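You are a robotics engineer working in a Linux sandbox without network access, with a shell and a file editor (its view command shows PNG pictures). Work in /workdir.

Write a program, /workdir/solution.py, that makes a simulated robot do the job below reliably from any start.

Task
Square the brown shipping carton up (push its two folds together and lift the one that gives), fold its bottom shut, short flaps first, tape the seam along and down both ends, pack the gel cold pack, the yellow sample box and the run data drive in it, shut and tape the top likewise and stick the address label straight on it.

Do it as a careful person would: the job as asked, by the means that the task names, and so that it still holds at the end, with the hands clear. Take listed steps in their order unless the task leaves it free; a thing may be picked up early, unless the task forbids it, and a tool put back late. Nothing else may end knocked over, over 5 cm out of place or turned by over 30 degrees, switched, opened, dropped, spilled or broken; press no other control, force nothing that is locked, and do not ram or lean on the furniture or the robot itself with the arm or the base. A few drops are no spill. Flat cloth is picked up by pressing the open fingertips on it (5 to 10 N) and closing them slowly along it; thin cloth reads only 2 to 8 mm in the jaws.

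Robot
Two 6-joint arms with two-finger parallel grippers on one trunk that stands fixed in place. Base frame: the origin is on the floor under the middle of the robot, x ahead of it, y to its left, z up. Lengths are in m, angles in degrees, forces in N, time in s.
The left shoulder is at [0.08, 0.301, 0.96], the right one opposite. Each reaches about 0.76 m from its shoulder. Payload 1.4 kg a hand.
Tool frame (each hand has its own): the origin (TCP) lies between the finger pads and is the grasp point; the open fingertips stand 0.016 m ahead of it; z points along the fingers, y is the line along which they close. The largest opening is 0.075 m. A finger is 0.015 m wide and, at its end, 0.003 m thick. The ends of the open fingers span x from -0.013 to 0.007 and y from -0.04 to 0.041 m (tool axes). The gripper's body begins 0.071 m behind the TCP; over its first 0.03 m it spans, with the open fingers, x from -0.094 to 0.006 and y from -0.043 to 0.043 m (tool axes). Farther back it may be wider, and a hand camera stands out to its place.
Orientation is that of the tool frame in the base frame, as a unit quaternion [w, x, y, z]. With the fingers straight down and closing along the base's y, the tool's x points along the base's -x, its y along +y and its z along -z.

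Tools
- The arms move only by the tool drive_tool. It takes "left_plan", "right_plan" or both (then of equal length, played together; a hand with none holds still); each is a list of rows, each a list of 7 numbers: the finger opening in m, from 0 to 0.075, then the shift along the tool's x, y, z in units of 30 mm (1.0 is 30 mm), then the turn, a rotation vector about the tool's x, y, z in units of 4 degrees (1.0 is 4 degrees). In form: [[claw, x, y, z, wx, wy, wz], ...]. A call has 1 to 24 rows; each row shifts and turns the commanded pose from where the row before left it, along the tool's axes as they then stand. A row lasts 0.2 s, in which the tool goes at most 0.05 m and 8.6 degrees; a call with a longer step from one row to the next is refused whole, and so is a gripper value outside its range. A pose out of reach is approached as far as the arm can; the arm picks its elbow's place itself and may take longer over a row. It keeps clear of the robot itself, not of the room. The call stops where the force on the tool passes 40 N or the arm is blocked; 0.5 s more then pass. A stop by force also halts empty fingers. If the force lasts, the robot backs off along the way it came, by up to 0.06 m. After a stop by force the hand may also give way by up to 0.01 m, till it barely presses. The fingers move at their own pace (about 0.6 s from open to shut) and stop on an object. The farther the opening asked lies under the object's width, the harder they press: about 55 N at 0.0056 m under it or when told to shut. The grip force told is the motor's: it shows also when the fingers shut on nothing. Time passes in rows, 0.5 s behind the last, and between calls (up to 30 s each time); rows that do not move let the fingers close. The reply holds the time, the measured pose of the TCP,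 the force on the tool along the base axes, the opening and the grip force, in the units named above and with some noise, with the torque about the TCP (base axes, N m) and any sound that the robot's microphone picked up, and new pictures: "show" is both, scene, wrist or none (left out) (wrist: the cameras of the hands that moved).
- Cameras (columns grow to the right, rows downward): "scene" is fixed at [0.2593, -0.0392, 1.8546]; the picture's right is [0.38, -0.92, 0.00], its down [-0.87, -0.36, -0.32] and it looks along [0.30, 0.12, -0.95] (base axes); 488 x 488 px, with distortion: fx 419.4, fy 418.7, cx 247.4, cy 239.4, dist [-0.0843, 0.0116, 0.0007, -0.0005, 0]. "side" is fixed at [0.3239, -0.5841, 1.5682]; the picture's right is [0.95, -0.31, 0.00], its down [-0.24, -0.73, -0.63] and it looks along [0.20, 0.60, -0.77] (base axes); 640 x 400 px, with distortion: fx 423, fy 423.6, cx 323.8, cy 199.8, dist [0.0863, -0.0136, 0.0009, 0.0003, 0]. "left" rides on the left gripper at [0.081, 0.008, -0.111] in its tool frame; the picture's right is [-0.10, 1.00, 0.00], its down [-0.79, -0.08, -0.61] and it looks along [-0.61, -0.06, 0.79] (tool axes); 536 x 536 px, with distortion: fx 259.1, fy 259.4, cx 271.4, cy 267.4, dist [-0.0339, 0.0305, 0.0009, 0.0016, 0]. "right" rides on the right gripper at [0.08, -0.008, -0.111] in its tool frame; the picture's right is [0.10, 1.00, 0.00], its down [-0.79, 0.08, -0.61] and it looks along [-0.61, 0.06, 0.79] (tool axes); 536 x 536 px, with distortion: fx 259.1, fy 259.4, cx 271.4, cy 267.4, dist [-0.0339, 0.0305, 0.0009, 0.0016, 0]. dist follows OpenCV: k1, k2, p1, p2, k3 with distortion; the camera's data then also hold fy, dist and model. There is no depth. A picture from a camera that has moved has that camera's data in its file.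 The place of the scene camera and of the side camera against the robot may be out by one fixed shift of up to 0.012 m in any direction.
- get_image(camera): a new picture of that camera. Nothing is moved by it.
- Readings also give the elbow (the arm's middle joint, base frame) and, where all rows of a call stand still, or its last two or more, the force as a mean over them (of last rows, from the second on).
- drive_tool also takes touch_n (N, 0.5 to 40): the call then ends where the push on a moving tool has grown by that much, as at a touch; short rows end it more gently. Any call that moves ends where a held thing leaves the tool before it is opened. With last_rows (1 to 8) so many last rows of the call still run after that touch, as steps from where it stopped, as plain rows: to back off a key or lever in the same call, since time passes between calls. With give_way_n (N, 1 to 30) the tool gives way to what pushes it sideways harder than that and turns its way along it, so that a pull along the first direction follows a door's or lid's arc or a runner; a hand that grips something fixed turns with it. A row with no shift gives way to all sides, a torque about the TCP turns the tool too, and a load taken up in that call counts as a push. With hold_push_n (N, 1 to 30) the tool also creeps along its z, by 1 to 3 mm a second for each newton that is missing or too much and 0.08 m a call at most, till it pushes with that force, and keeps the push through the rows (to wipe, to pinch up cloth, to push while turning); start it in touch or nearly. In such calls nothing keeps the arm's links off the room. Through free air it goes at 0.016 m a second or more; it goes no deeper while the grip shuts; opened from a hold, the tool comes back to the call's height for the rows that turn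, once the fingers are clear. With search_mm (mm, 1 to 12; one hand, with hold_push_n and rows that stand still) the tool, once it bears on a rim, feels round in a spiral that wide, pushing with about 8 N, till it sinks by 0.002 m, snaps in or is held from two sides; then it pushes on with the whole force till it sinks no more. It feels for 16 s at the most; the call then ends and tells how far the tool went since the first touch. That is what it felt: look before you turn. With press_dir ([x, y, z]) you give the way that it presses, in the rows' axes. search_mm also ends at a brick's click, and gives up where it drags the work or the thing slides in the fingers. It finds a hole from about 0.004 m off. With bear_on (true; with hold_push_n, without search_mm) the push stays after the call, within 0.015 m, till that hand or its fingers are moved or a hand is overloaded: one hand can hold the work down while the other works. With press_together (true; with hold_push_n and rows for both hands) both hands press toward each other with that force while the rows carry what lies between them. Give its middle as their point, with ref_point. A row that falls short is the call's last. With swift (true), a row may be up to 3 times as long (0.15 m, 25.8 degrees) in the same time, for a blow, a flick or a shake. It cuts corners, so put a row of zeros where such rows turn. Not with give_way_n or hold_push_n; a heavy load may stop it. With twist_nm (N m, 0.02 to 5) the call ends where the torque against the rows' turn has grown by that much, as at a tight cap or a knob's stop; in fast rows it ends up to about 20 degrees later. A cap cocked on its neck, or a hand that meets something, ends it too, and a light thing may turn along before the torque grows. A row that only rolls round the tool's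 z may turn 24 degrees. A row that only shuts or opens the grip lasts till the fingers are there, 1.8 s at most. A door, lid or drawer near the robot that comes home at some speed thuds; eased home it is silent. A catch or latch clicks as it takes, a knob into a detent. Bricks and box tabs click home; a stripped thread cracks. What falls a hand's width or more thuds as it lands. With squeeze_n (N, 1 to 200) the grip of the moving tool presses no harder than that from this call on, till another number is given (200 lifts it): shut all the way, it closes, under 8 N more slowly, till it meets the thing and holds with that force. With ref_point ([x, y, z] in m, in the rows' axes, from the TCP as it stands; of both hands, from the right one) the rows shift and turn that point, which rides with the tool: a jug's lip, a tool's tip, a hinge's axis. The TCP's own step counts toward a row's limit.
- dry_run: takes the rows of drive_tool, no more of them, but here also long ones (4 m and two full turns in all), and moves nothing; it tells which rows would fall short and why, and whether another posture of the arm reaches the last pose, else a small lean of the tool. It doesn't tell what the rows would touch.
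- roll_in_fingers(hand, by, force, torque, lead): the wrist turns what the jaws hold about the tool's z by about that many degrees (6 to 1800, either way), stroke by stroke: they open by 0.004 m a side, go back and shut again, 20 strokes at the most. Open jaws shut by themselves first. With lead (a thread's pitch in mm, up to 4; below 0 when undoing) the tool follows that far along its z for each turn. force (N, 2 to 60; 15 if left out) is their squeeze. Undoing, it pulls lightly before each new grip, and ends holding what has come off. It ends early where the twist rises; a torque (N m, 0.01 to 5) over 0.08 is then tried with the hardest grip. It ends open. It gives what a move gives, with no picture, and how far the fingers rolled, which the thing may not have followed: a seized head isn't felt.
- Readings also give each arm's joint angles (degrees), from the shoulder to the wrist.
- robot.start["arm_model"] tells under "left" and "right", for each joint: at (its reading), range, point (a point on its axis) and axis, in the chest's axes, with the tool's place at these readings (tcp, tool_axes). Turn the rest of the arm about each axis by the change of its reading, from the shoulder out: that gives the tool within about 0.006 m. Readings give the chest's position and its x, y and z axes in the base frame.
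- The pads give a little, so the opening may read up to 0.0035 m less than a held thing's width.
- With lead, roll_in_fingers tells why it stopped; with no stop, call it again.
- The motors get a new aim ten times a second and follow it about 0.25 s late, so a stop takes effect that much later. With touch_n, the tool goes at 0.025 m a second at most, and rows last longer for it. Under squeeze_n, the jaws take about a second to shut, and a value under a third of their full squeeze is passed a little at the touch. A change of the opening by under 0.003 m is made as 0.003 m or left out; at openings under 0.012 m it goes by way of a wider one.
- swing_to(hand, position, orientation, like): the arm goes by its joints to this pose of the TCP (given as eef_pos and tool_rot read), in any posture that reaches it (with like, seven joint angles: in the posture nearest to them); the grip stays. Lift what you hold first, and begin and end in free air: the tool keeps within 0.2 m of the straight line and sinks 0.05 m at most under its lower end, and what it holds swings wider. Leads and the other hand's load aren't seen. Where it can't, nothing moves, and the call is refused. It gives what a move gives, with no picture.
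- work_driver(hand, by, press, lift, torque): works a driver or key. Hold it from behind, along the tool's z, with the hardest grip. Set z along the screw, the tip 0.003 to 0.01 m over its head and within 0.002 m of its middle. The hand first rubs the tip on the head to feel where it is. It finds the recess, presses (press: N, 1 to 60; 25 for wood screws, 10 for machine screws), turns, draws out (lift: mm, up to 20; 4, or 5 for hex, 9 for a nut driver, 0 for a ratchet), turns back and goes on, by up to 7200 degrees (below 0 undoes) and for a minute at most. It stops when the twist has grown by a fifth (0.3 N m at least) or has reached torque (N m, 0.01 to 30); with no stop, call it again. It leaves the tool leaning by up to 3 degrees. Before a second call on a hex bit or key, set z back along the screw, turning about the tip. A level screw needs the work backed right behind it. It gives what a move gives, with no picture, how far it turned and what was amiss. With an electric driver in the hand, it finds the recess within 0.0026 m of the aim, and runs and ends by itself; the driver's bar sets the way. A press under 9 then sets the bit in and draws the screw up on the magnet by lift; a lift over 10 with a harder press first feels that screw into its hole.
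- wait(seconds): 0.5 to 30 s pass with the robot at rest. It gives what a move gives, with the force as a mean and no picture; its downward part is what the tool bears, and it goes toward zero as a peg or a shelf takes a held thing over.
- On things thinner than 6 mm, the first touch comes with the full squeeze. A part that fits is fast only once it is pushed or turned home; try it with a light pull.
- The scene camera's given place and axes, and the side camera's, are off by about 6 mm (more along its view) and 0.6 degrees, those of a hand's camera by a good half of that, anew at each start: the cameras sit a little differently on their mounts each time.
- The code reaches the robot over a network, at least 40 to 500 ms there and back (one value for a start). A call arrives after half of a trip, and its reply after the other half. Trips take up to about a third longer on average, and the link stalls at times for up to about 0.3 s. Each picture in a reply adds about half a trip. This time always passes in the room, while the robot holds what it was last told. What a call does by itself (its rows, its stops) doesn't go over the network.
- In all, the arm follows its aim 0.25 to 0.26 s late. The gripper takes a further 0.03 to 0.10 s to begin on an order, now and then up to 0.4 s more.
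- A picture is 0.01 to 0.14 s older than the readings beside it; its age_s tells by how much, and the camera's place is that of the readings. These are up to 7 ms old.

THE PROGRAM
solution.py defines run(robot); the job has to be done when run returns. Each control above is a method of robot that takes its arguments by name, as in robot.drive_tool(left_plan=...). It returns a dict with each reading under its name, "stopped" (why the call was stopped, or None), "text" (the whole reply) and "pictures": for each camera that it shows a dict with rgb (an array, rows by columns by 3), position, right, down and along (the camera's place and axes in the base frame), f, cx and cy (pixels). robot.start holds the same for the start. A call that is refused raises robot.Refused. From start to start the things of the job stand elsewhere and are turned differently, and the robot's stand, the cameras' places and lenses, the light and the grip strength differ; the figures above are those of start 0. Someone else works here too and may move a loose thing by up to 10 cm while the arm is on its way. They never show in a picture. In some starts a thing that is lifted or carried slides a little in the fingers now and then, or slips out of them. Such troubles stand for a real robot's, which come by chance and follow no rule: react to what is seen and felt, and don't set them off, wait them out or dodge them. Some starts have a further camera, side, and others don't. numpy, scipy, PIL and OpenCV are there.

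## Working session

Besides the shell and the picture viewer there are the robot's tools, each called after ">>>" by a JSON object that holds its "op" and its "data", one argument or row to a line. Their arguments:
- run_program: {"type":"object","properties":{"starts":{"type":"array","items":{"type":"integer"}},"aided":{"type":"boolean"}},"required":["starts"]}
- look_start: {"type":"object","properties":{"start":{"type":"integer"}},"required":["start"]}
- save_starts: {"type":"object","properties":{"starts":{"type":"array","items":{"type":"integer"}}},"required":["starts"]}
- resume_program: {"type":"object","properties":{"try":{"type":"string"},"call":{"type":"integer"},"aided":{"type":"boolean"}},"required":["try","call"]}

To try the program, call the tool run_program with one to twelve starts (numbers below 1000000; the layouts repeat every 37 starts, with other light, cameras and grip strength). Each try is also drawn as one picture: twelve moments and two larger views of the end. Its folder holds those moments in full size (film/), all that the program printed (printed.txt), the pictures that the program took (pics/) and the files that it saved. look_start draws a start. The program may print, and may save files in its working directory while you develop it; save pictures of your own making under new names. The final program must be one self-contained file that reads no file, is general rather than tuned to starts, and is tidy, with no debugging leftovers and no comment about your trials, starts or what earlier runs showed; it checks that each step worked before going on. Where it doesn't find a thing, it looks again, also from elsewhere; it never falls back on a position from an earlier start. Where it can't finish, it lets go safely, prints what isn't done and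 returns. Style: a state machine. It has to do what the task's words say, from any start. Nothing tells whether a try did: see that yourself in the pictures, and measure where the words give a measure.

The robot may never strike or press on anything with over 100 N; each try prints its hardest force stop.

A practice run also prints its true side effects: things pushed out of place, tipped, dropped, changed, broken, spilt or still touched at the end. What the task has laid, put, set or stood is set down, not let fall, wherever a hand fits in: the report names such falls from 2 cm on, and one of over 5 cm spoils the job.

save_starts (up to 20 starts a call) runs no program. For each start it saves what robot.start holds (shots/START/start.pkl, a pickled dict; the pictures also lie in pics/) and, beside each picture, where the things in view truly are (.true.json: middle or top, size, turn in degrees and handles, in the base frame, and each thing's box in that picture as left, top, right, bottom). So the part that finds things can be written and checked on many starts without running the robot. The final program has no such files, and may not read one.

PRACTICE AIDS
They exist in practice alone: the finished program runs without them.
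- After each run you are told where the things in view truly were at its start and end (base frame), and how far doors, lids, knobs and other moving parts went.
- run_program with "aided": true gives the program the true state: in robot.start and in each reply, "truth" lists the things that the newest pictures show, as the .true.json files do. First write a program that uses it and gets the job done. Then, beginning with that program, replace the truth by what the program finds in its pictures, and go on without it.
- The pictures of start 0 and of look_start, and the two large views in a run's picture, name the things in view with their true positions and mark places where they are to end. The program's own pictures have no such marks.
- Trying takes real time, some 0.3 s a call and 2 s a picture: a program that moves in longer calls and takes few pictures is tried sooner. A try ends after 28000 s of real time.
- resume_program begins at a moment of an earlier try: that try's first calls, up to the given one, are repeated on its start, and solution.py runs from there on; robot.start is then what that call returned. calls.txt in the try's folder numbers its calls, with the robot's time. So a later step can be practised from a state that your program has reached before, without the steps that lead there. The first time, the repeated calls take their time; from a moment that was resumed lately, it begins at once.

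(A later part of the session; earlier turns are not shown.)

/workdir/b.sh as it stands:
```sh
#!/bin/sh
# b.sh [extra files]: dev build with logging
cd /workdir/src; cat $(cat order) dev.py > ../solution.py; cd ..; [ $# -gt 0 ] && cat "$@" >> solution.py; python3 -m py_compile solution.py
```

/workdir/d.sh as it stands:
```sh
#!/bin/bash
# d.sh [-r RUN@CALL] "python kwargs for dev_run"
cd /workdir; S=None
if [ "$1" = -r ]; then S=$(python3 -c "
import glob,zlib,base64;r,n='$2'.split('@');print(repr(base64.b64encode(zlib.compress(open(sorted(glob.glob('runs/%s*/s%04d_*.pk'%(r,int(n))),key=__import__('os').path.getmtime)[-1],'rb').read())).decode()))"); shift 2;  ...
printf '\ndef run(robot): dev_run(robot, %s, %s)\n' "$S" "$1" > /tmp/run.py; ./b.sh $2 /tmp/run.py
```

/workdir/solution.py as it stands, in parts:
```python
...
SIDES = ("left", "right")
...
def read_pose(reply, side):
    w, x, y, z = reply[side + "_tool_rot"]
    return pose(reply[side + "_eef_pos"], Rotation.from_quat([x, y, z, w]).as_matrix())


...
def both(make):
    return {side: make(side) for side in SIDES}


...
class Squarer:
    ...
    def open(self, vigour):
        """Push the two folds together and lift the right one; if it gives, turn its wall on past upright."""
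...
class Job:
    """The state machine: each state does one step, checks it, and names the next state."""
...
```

>>> {"op": "resume_program", "data": {
  "try": "123_start303",
  "call": 699,
  "aided": true
}}

```text
start 303: the program ran to its end; ended at 1054 s after 16 calls; force stops 0; side effects: parcel left top is still touched; parcel right top is still touched; picture: runs/127_start303/film.png
truly, at the start (base frame, m): brown shipping carton middle [0.466, 0.107, 0.742], turned -107.0 degrees; gel cold pack middle [0.536, 0.487, 0.757], turned 127.0 degrees; brown shipping carton inside top [0.424, 0.12, 0.828], turned -107.0 degrees; yellow sample box middle [0.456, 0.441, 0.765], turned 123.0 degrees; run data drive middle [0.376, 0.395, 0.754], turned 119.0 degrees; address label middle [0.391, -0.421, 0.821], turned -88.0 degrees; brown shipping carton back bottom flap middle [0.327, -0.028, 0.752], turned to 0.0 degrees (shut 90.0, open 0.0); brown shipping carton left bottom flap middle [0.39, 0.167, 0.749], turned to 0.0 degrees (shut 90.0, open 0.0); brown shipping carton front bottom flap middle [0.376, 0.134, 0.742], turned to 0.0 degrees (shut 90.0, open 0.0); outgoing goods board middle [0.456, 0.441, 0.742], turned 120.0 degrees; brown shipping carton back wall middle [0.417, -0.056, 0.752], turned to 178.0 degrees (shut 90.0, open 0.0); brown shipping carton left wall middle [0.476, 0.141, 0.749], turned to 2.0 degrees (shut 90.0, open 0.0); brown shipping carton back top flap middle [0.507, -0.083, 0.752], turned to 0.0 degrees (shut 90.0, open 0.0); brown shipping carton left top flap middle [0.563, 0.115, 0.749], turned to 0.0 degrees (shut 90.0, open 0.0); blue tape gun middle [0.429, -0.265, 0.774], turned 12.0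 degrees; brown shipping carton front top flap middle [0.556, 0.08, 0.742], turned to 0.0 degrees (shut 90.0, open 0.0)
truly, at the end (base frame, m): brown shipping carton middle [0.483, 0.15, 0.792], turned -57.0 degrees; yellow sample box middle [0.378, 0.076, 0.767], turned 122.0 degrees; address label middle [0.391, -0.421, 0.821], turned -88.0 degrees; brown shipping carton left top flap middle [0.346, 0.201, 0.882], turned to 2.2 degrees (shut 90.0, open 0.0); brown shipping carton right top flap middle [0.477, 0.0, 0.882], turned to 2.1 degrees (shut 90.0, open 0.0); brown shipping carton left wall middle [0.345, 0.202, 0.792], turned to 87.8 degrees (shut 90.0, open 0.0); brown shipping carton right wall middle [0.478, -0.002, 0.792], turned to 87.8 degrees (shut 90.0, open 0.0); brown shipping carton back top flap middle [0.343, 0.052, 0.886], turned to 4.3 degrees (shut 90.0, open 0.0); brown shipping carton front top flap middle [0.483, 0.15, 0.886], turned to -0.0 degrees (shut 90.0, open 0.0); brown shipping carton left bottom flap middle [0.37, 0.167, 0.745], turned to 89.8 degrees (shut 90.0, open 0.0); brown shipping carton right bottom flap middle [0.453, 0.034, 0.745], turned to 89.8 degrees (shut 90.0, open 0.0); brown shipping carton back wall middle [0.341, 0.05, 0.792], turned to 92.2 degrees (shut 90.0, open 0.0); brown shipping carton front bottom flap middle [0.447, 0.127, 0.742], turned to 90.0 degrees (shut 90.0, open 0.0); outgoing goods board middle [0.456, 0.441, 0.742], turned 120.0 degrees; carton leaflet middle [0.759, 0.113, 0.873], turned -88.0 degrees; packing tool board middle [0.443, -0.344, 0.742], turned -88.0 degrees
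truly, parts that move: brown shipping carton back bottom flap turns from 90 (shut) to 0 (open) degrees: 0 at the start, 0 to 0 on the way, 0 at the end; brown shipping carton left bottom flap turns from 90 (shut) to 0 (open) degrees: 0 at the start, 0 to 89.8 on the way, 89.8 at the end; brown shipping carton front bottom flap turns from 90 (shut) to 0 (open) degrees: 0 at the start, 0 to 90 on the way, 90 at the end; brown shipping carton back wall turns from 90 (shut) to 0 (open) degrees: 178 at the start, 92.2 to 178 on the way, 92.2 at the end; brown shipping carton left wall turns from 90 (shut) to 0 (open) degrees: 2 at the start, 2 to 87.8 on the way, 87.8 at the end; brown shipping carton back top flap turns from 90 (shut) to 0 (open) degrees: 0 at the start, 0 to 4.3 on the way, 4.3 at the end; brown shipping carton left top flap turns from 90 (shut) to 0 (open) degrees: 0 at the start, 0 to 2.2 on the way, 2.2 at the end; brown shipping carton front top flap turns from 90 (shut) to 0 (open) degrees: 0 at the start, 0 to 0 on the way, -0 at the end
```

```bash
cd /workdir && cat runs/127*/log.txt; cat runs/127*/printed.txt; tail -20 runs/127*/calls.txt | cut -c1-200
```

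```text
STATE probe #0 sim 1041 real 0 cpu 0
STATE recover #699 sim 1041 real 0 cpu 0
SEE p4 Upright [0.413, 0.099, 32.825] [1.0, 3.0, 5.0, 3.0] 0.77 sk 2 | wall 88 b [None, 90, 90, None] t [1, 2, 0, 4]
STATE short_flaps #707 sim 1045 real 12 cpu 1
station [0.41, 0.1, 35.0] 1.102
rating fold the flaps 1.574
glance carton p8 0.94 0.94
!! END  "solution.py", line 2761, in <lambda>
    Bench.peek = lambda s, tag, picture=True: _peek(s, tag, picture and DEV['state'] != 'square' or tag == (22, 0.018))
                                              ~~~~~^^^^^^^^^^^^^^^^^^^^^^^^^^^^^^^^^^^^^^^^^^^^^^^^^^^^^^^^^^^^^^^^^^^^
  File "solution.py", line 2725, in peek
    if picture: a.call('get_image', camera=s.eyes.fixed[-1])
       ^^^^^^^
ValueError: The truth value of an array with more than one element is ambiguous. Use a.any() or a.all()

END short_flaps #715 real 30
696 1040.4 s get_image
697 1040.7 s get_image
698 1040.9 s get_image
699 1041.2 s get_image
700 1042.2 s drive_tool
701 1043.3 s drive_tool
702 1044.2 s swing_to
703 1045.1 s swing_to
704 1045.3 s get_image
705 1045.7 s get_image
706 1046.0 s get_image
707 1046.2 s get_image
708 1049.8 s drive_tool
709 1050.0 s get_image
710 1050.3 s get_image
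711 1050.6 s get_image
712 1050.9 s get_image
713 1052.0 s drive_tool
714 1052.9 s drive_tool
715 1054.2 s drive_tool
```

```bash
cd /workdir && awk '/^class Folder/,0' src/shaper.py; grep -n "def hooked" -A12 src/*.py
```

```text
class Folder:
    """Folds two opposite flaps at once, so that the pushes on the carton cancel. Angles come as (left, right)."""

    def __init__(self, bench):
        self.bench, self.arms = bench, bench.arms

    @staticmethod
    def folded(box, walls, angles):
        bent = dict(zip(walls.values(), np.broadcast_to(angles, len(walls))))
        return box._replace(angles=[bent.get(k, angle) for k, angle in enumerate(box.angles)])

    @staticmethod
    def props(box, walls, side):
        """Where one flap is much further in than the other, its hand only bears on it near the crease, to steady the carton."""
        least = max(box.flaps(walls).min(), 0)
        return least < 40 and box.angles[walls[side]] > least + 20

    def touch(self, box, walls, side, angle, locking=False):
        if self.props(box, walls, side):
            return box.touch(*on_flap(walls[side], box.angles[walls[side]], 0.022))
        radius = np.interp(angle, (0, 25, 60, 90), (0.066, 0.066, 0.06, 0.05) if walls is SHORT else (0.066, 0.068, 0.069, 0.062))
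        turn = rot((box.frame @ hinge(walls[side]))[:3, 1], -0.4 * min(angle, 135) - 0.6 * locking * min(angle, 25))
        return self.folded(box, walls, angle).touch(*on_flap(walls[side], angle, radius), turn)

    def plan(self, box, walls, locking=False):
        angles, manner = ((0, 62, 100, 150), to_the_last) if walls is SHORT else ((0, 45, 90), anyhow)
        if locking:
            angles, manner = (0, 25, 66), cornered_at_first
        touches = both(lambda side: [self.touch(box, walls, side, angle, locking) for angle in angles])
        R, value = attitudes(self.arms, both(lambda side: [touches[side][0].off(0.025), *touches[side]]), manner)

        def hands(angles, gaps=0.0):
            return {side: self.touch(box, walls, side, angle, locking).off(gap).pose(R[side])
                    for side, angle, gap in zip(SIDES, angles, np.broadcast_to(gaps, 2))}

        return max(value, 3 * value if walls is SHORT else value), hands

    def lock(self, hands):
        """Bend the first two flaps in briskly: till they lie between the others, the tube buckles if the fingers slide."""
        box, angles = self.bench.carton, (8, 20, 32, 44)
        self.arms.move({side: [hands((0, 0))[side]] + [(hands((a, a))[side], -4 * self.touch(box, SHORT, side, a).normal) for a in angles]
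                        for side in SIDES}, 0.03, 8)
        self.bench.peek('lock') #D
        return np.full(2, angles[-1] - 5.0)

    def bend(self, walls, hands, ends):
        """Bend flaps to their angles or till they resist, and let them spring back. Gives the angles reached."""
        arms, box = self.arms, self.bench.carton
        starts = rests = box.flaps(walls)
        bending = np.array([not self.props(box, walls, side) for side in walls])
        ends = ends if bending.all() else np.minimum(ends, 100)
        arms.settle(hands(starts, 0.012))
        if box.is_loose():
            starts = self.lock(hands)
        spans, reached, slid, slack = np.maximum(ends - starts, 1), starts, dict.fromkeys(walls, 0.0), 2
        for _ in range(6 + int(spans.max() / 7)):
            angles = starts + spans * min(1, np.min((reached + (11 if 10 < reached.min() < 50 else 14) - starts) / spans))
            dips = np.where(bending, angles - 10, starts)
            flaps = {side: box.frame[:3, :3] @ hinge(walls[side])[:3, :3] @ ry(-dip) for side, dip in zip(walls, dips)}
            arms.push({side: moved(T, slid[side] * flaps[side][:, 2]) for side, T in hands(angles, -0.012 * ~bending).items()},
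                      {side: -R[:, 0] for side, R in flaps.items()}, 1, 16)
            misses = {side: v @ flaps[side] for side, v in arms.left_over(hands(angles)).items()}
            slid = {side: np.clip(slid[side] + 0.6 * v[2], -0.015, 0.025) for side, v in misses.items()}
            reached = angles + bending * np.degrees([v[0] / 0.055 for v in misses.values()])
            self.bench.peek(reached.round(), False) #D
            slack += (angles > ends - 1).all()
            if (reached > ends - slack).all():
                break
        arms.hold(1.5)
        self.bench.peek('folded') #D
        reached = bending * reached
        rests = np.maximum(rests, 0.72 * reached - 18)
        way = [hands(a, 0.005) for a in np.linspace(reached, rests, 4)] + [hands(rests, 0.035)]
        arms.move({side: [stage[side] for stage in way] for side in walls})
        self.bench.note_carton(self.folded(box, walls, rests))
        log('reached', reached) #D
        return reached

    def fold(self, walls, ends):
        box = self.bench.carton
        value, hands = self.plan(box, walls, box.is_loose())
        needs(value, "fold the flaps")
        self.arms.claw = both(lambda side: 0.0)
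        self.bench.approach(hands(box.flaps(walls), 0.03))
        reached = self.bend(walls, hands, ends)
        self.see_outcome(walls, box)
        return reached

    def plan_spread(self, box):
        def touch(side, angle):
            point, normal = on_flap(LONG[side], angle, 0.062)
            return self.folded(box, LONG, angle).touch(point - 0.004 * normal, -hinge(LONG[side])[:3, 0])

        R, value = attitudes(self.arms, both(lambda side: [touch(side, 0).off(0.02), touch(side, -45)]), hooked)
        return value, lambda angle, gap=0.0, up=0.0: both(lambda side: moved(touch(side, angle).off(gap).pose(R[side]), up * UP))

    def spread(self, by):
        """A long flap that leans in bars the short ones; so both long flaps are bent out from within."""
        arms, box = self.arms, self.bench.carton
        value, hands = self.plan_spread(box)
        needs(value, "spread the flaps")
        arms.claw = both(lambda side: 0.0)
        self.bench.approach(hands(0, 0.025, 0.05))
        arms.settle(hands(0, 0.025, 0.04))
        arms.move(hands(0, 0.025), 0.012)
        for angle in np.maximum(np.arange(0, -by - 20, -10), -by):
            arms.push(hands(angle), both(lambda side: (box.frame @ hinge(LONG[side]))[:3, 0]), 1, 12)
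            self.bench.peek(angle) #D
        arms.move(hands(-by / 2), 0.012)
        arms.move(both(lambda side: [hands(-10, 0.02, up)[side] for up in (0, 0.06)]), 0.012)
        self.bench.see_carton(self.folded(box, LONG, -8))

    def see_outcome(self, walls, before):
        """A flap may still stand, if its finger slid off; card is then seen in its old place."""
        bench, meant = self.bench, self.bench.carton
        meant = meant._replace(spot=bench.see_carton(meant, before).spot)
        box, share = find_carton(bench.views, meant)
        for side, k in walls.items():
            standing = self.folded(box, {side: k}, 0)
            if card_beyond(bench.views, box, standing) > 0.66:
                box, share = max((box, share), find_carton(bench.views, standing), key=lambda found: found[1])
                log('!! standing', side, box.angles) #D
        bench.note_carton(box)
src/touch.py:66:def hooked(x, y, z):
src/touch.py-67-    """The fingers reach down behind an edge, with their straight sides toward it."""
src/touch.py-68-    return (x > 0.6) & (np.abs(z) < 0.3)
src/touch.py-69-
src/touch.py-70-
src/touch.py-71-def end_on(x, y, z):
src/touch.py-72-    """The soft ends of the fingers bear: they take card along, but creep under a lasting load."""
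src/touch.py-73-    return (z > 0.7) & (np.abs(y) < 0.2)
src/touch.py-74-
src/touch.py-75-
src/touch.py-76-def cornered(x, y, z):
src/touch.py-77-    """A hard corner of a finger bears: it has less friction, but doesn't creep."""
src/touch.py-78-    return (np.abs(y) > 0.9 * z) & (np.abs(y) < 1.38 * z) & (np.abs(x) > 0.2)
```

```bash
cd /workdir && cat > src/x1.py <<'EOF'
def probe(job):
    a = job.arms; DEV['n'] = 699
    a.told, a.sent = both(a.joints), both(lambda k: read_pose(a.reply, k)); a.unsure.update(SIDES); a.claw = both(lambda k: 0.0)
    job.broken_off = 'short_flaps'
    return 'recover'
Job.probe = probe
EOF
./d.sh -r 123_start303@699 "stop=('take_gun',), peek=('spread_flaps', 'short_flaps', 'long_flaps'), first='probe', again=3" src/x1.py && python3 -c "import ast;ast.parse(open('solution.py').read())"
```

```text
(no output)
```

>>> {"op": "resume_program", "data": {
  "try": "123_start303",
  "call": 699,
  "aided": true
}}

```text
start 303: the program ran to its end; ended at 1269 s after 197 calls; force stops 0; side effects: none; picture: runs/128_start303/film.png
truly, at the start (base frame, m): brown shipping carton middle [0.466, 0.107, 0.742], turned -107.0 degrees; gel cold pack middle [0.536, 0.487, 0.757], turned 127.0 degrees; brown shipping carton inside top [0.424, 0.12, 0.828], turned -107.0 degrees; yellow sample box middle [0.456, 0.441, 0.765], turned 123.0 degrees; run data drive middle [0.376, 0.395, 0.754], turned 119.0 degrees; address label middle [0.391, -0.421, 0.821], turned -88.0 degrees; brown shipping carton back bottom flap middle [0.327, -0.028, 0.752], turned to 0.0 degrees (shut 90.0, open 0.0); brown shipping carton left bottom flap middle [0.39, 0.167, 0.749], turned to 0.0 degrees (shut 90.0, open 0.0); brown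 shipping carton front bottom flap middle [0.376, 0.134, 0.742], turned to 0.0 degrees (shut 90.0, open 0.0); outgoing goods board middle [0.456, 0.441, 0.742], turned 120.0 degrees; brown shipping carton back wall middle [0.417, -0.056, 0.752], turned to 178.0 degrees (shut 90.0, open 0.0); brown shipping carton left wall middle [0.476, 0.141, 0.749], turned to 2.0 degrees (shut 90.0, open 0.0); brown shipping carton back top flap middle [0.507, -0.083, 0.752], turned to 0.0 degrees (shut 90.0, open 0.0); brown shipping carton left top flap middle [0.563, 0.115, 0.749], turned to 0.0 degrees (shut 90.0, open 0.0); blue tape gun middle [0.429, -0.265, 0.774], turned 12.0 degrees; brown shipping carton front top flap middle [0.556, 0.08, 0.742], turned to 0.0 degrees (shut 90.0, open 0.0)
truly, at the end (base frame, m): brown shipping carton middle [0.505, 0.067, 0.792], turned -33.0 degrees; yellow sample box middle [0.438, -0.042, 0.767], turned 146.0 degrees; address label middle [0.391, -0.421, 0.821], turned -88.0 degrees; brown shipping carton back top flap middle [0.433, -0.054, 0.871], turned to 49.7 degrees (shut 90.0, open 0.0); brown shipping carton left top flap middle [0.395, 0.037, 0.84], turned to 88.8 degrees (shut 90.0, open 0.0); brown shipping carton front top flap middle [0.487, 0.04, 0.872], turned to 48.2 degrees (shut 90.0, open 0.0); brown shipping carton left wall middle [0.358, 0.06, 0.792], turned to 87.8 degrees (shut 90.0, open 0.0); brown shipping carton back wall middle [0.415, -0.081, 0.792], turned to 92.2 degrees (shut 90.0, open 0.0); label feeder middle [0.417, -0.42, 0.782], turned -88.0 degrees; packing tool board middle [0.443, -0.344, 0.742], turned -88.0 degrees; brown shipping carton right top flap middle [0.525, -0.052, 0.838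], turned to 91.1 degrees (shut 90.0, open 0.0); brown shipping carton back bottom flap middle [0.438, -0.045, 0.742], turned to 90.0 degrees (shut 90.0, open 0.0); brown shipping carton right wall middle [0.562, -0.074, 0.792], turned to 87.8 degrees (shut 90.0, open 0.0); brown shipping carton front bottom flap middle [0.481, 0.031, 0.742], turned to 90.0 degrees (shut 90.0, open 0.0); brown shipping carton right bottom flap middle [0.525, -0.052, 0.745], turned to 89.7 degrees (shut 90.0, open 0.0); outgoing goods board middle [0.456, 0.441, 0.742], turned 120.0 degrees
truly, parts that move: brown shipping carton back bottom flap turns from 90 (shut) to 0 (open) degrees: 0 at the start, 0 to 90 on the way, 90 at the end; brown shipping carton left bottom flap turns from 90 (shut) to 0 (open) degrees: 0 at the start, 0 to 89.7 on the way, 89.7 at the end; brown shipping carton front bottom flap turns from 90 (shut) to 0 (open) degrees: 0 at the start, 0 to 90 on the way, 90 at the end; brown shipping carton back wall turns from 90 (shut) to 0 (open) degrees: 178 at the start, 92.2 to 178 on the way, 92.2 at the end; brown shipping carton left wall turns from 90 (shut) to 0 (open) degrees: 2 at the start, 2 to 87.8 on the way, 87.8 at the end; brown shipping carton back top flap turns from 90 (shut) to 0 (open) degrees: 0 at the start, -29.4 to 88.4 on the way, 49.7 at the end; brown shipping carton left top flap turns from 90 (shut) to 0 (open) degrees: 0 at the start, 0 to 152 on the way, 88.8 at the end; brown shipping carton front top flap turns from 90 (shut) to 0 (open) degrees: 0 at the start, -25.2 to 86.7 on the way, 48.2 at the end
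```

```bash
cd /workdir && grep -v "^   \[" runs/128*/log.txt | cut -c1-210
```

```text
STATE probe #0 sim 1041 real 0 cpu 0
STATE recover #699 sim 1041 real 0 cpu 0
SEE p4 Upright [0.413, 0.098, 32.869] [1.0, 2.0, 5.0, 3.0] 0.77 sk 1 | wall 88 b [None, 90, 90, None] t [1, 2, 0, 4]
STATE short_flaps #707 sim 1045 real 12 cpu 1
station [0.41, 0.1, 35.0] 1.107
rating fold the flaps 1.571
glance carton p8 0.94 0.939
   folded l [-4.0, 123.0, 103.0] [0.0, -13.0, 3.0] r [5.0, -115.0, 114.0] [0.0, 15.0, -1.0] p9 wall 88 b [None, 90, 90, None] t [2, 2, 0, 4]
reached [3.754, 6.48]
SEE p13 Upright [0.411, 0.098, 32.506] [1.0, 2.0, 5.0, 4.0] 0.85 sk 2 | wall 88 b [None, 90, 90, None] t [1, 2, 0, 4]
!! standing left [0.779, 2.365, 5.626, 5.028]
!! standing right [0.779, 2.365, 5.626, 5.028]
STATE spread_flaps #750 sim 1088 real 150 cpu 2
station [0.41, 0.1, 30.0] 1.0
rating spread the flaps 1.0
glance carton p17 0.915 0.914
   0 l [80.0, 1.0, 114.0] [1.0, -0.0, 0.0] r [-73.0, -1.0, 112.0] [-2.0, -1.0, 1.0] p18 in [0.408, 0.102, 0.748, 33.0] tilt 90 wall 88 b [90, None, 90, 90] t [1, 2, -2, -2]
   -10 l [85.0, 1.0, 113.0] [2.0, -1.0, -1.0] r [-86.0, -1.0, 111.0] [-3.0, -1.0, 0.0] p19 in [0.408, 0.102, 0.748, 33.0] tilt 90 wall 88 b [90, None, 90, 90] t [1, 2, -6, -10]
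   -20 l [94.0, 1.0, 112.0] [3.0, -1.0, -0.0] r [-91.0, -1.0, 110.0] [-4.0, -1.0, 0.0] p20 in [0.408, 0.102, 0.748, 33.0] tilt 90 wall 88 b [90, None, 90, 90] t [1, 2, -12, -13]
   -30 l [103.0, 1.0, 111.0] [4.0, -1.0, -1.0] r [-99.0, -0.0, 108.0] [-5.0, -1.0, -1.0] p21 in [0.408, 0.102, 0.748, 32.0] tilt 90 wall 88 b [90, None, 90, 90] t [1, 2, -17, -18]
   -36 l [108.0, 1.0, 109.0] [6.0, -2.0, -2.0] r [-108.0, -0.0, 105.0] [-6.0, -0.0, -1.0] p22 in [0.408, 0.102, 0.748, 32.0] tilt 90 wall 88 b [90, None, 90, 90] t [1, 2, -22, -26]
   -36 l [112.0, 1.0, 108.0] [7.0, -2.0, -2.0] r [-113.0, -0.0, 104.0] [-7.0, -1.0, -0.0] p23 in [0.408, 0.102, 0.748, 32.0] tilt 90 wall 88 b [90, None, 90, 90] t [1, 2, -25, -29]
SEE p27 Upright [0.412, 0.098, 32.432] [-9.0, 2.0, -10.0, 2.0] 0.74 sk 1 | in [0.408, 0.102, 0.748, 32.0] tilt 90 wall 88 b [90, 90, 90, 90] t [1, 2, -10, -12]
STATE short_flaps #776 sim 1110 real 209 cpu 3
station [0.41, 0.1, 30.0] 1.945
rating fold the flaps 1.93
glance carton p31 0.921 0.919
   folded l [5.0, 74.0, 31.0] [-1.0, 3.0, -5.0] r [0.0, -102.0, 6.0] [2.0, -3.0, -7.0] p32 in [0.408, 0.102, 0.748, 32.0] tilt 90 wall 88 b [90, 90, 90, None] t [112, 157, -10, -12]
reached [115.338, 162.492]
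SEE p36 Upright [0.411, 0.098, 32.301] [-9.0, 62.0, -10.0, 96.0] 0.78 sk 1 | in [0.408, 0.102, 0.748, 32.0] tilt 90 wall 88 b [90, 90, 90, None] t [63, 91, -10, -12]
STATE short_flaps #809 sim 1144 real 295 cpu 4
STATE shift_goods #809 sim 1144 real 295 cpu 4
station [0.41, 0.1, 30.0] 1.016
rating make room for a flap 0.68
glance carton p39 0.903 0.902
item run da p40 [33.0, 14.0, -12.0] yaw 0 tilt 0 [0.771, 0.789] tcp [31.0, 19.0, 13.0] [-0.0, 0.0, -3.0] 1 in [0.408, 0.102, 0.748, 32.0]
item run da p41 [33.0, 14.0, -12.0] yaw 0 tilt 0 [0.771, 0.789] tcp [32.0, -5.0, 13.0] [1.0, -2.0, -4.0] 3 in [0.408, 0.102, 0.748, 32.0]
STATE short_flaps #820 sim 1161 real 329 cpu 4
station [0.41, 0.1, 30.0] 1.945
rating fold the flaps 2.084
glance carton p45 0.899 0.897
   folded l [0.0, 95.0, 4.0] [-0.0, 3.0, -2.0] r [0.0, -72.0, 28.0] [0.0, -1.0, -1.0] p46 in [0.408, 0.102, 0.748, 32.0] tilt 90 wall 88 b [90, None, 90, 90] t [152, 114, -10, -12]
reached [155.634, 116.848]
SEE p50 Upright [0.411, 0.097, 32.177] [-9.0, 66.0, -9.0, 95.0] 0.79 sk 2 | in [0.408, 0.102, 0.748, 32.0] tilt 90 wall 88 b [90, 90, 90, 90] t [87, 91, -10, -12]
STATE long_flaps #845 sim 1191 real 399 cpu 6
station [0.46, -0.01, 57.0] 0.798
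rating move the carton 0.783
glance carton p54 0.891 0.889
   squeezed l [5.0, 127.0, 13.0] [1.0, -7.0, -1.0] r [-1.0, -125.0, 11.0] [-1.0, 6.0, 0.0] p55 in [0.408, 0.102, 0.748, 32.0] tilt 90 wall 88 b [90, None, 90, None] t [87, 91, -10, -12]
   conveyed l [-62.0, 1.0, 12.0] [1.0, -5.0, 2.0] r [38.0, -233.0, 12.0] [-3.0, 5.0, 0.0] p56 in [0.408, 0.102, 0.748, 32.0] tilt 90 wall 88 b [90, None, 90, None] t [87, 91, -10, -12]
   landed l [-62.0, 1.0, 12.0] [1.0, -5.0, 2.0] r [38.0, -233.0, 13.0] [-3.0, 5.0, 0.0] p57 in [0.408, 0.102, 0.748, 32.0] tilt 90 wall 88 b [90, None, 90, None] t [87, 91, -10, -12]
SEE p61 Upright [0.462, -0.007, 56.581] [-7.0, 85.0, -11.0, 91.0] 0.83 sk 2 | in [0.408, 0.102, 0.748, 32.0] tilt 90 wall 88 b [90, 90, 90, 90] t [87, 91, -10, -12]
rating fold the flaps 1.0
glance carton p65 0.927 0.926
   folded l [25.0, -6.0, 59.0] [-2.0, 1.0, -5.0] r [-23.0, 11.0, 53.0] [1.0, -1.0, -5.0] p66 in [0.408, 0.102, 0.748, 32.0] tilt 90 wall 88 b [90, None, 90, 90] t [90, 91, 87, 88]
reached [87.158, 91.684]
SEE p70 Upright [0.464, -0.009, 56.461] [50.0, 82.0, 50.0, 91.0] 0.87 sk 2 | in [0.408, 0.102, 0.748, 32.0] tilt 90 wall 88 b [None, 90, 90, 90] t [89, 91, 48, 50]
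STATE long_flaps #896 sim 1268 real 563 cpu 12
station [0.47, -0.01, 57.0] 0.9
STATE take_gun #896 sim 1268 real 565 cpu 13
END take_gun #896 real 565
```

```bash
cd /workdir && python3 final.py && cp solution.py old/final_c21a.py && cp -r src old/src_c21a && wc -l solution.py && grep -c "#D" solution.py; tail -15 solution.py
```

```text
lines 2620 longest 151
undefined set()
unused set()
dev words ['log', 'told']
2619 solution.py
0
            try:
                act()
            except (GiveUp, Again, self.arms.robot.Refused) as reason:
                print("While letting go:", reason)


def run(robot):
    job, state = Job(robot), "survey"
    try:
        while state != "done":
            state = job.step(state)
        print("The carton is packed, taped and labelled.")
    except (GiveUp, robot.Refused) as reason:
        job.give_up()
        print("Stopped because %s. Not done: %s." % (reason, ", ".join(job.to_do) or "nothing"))
```

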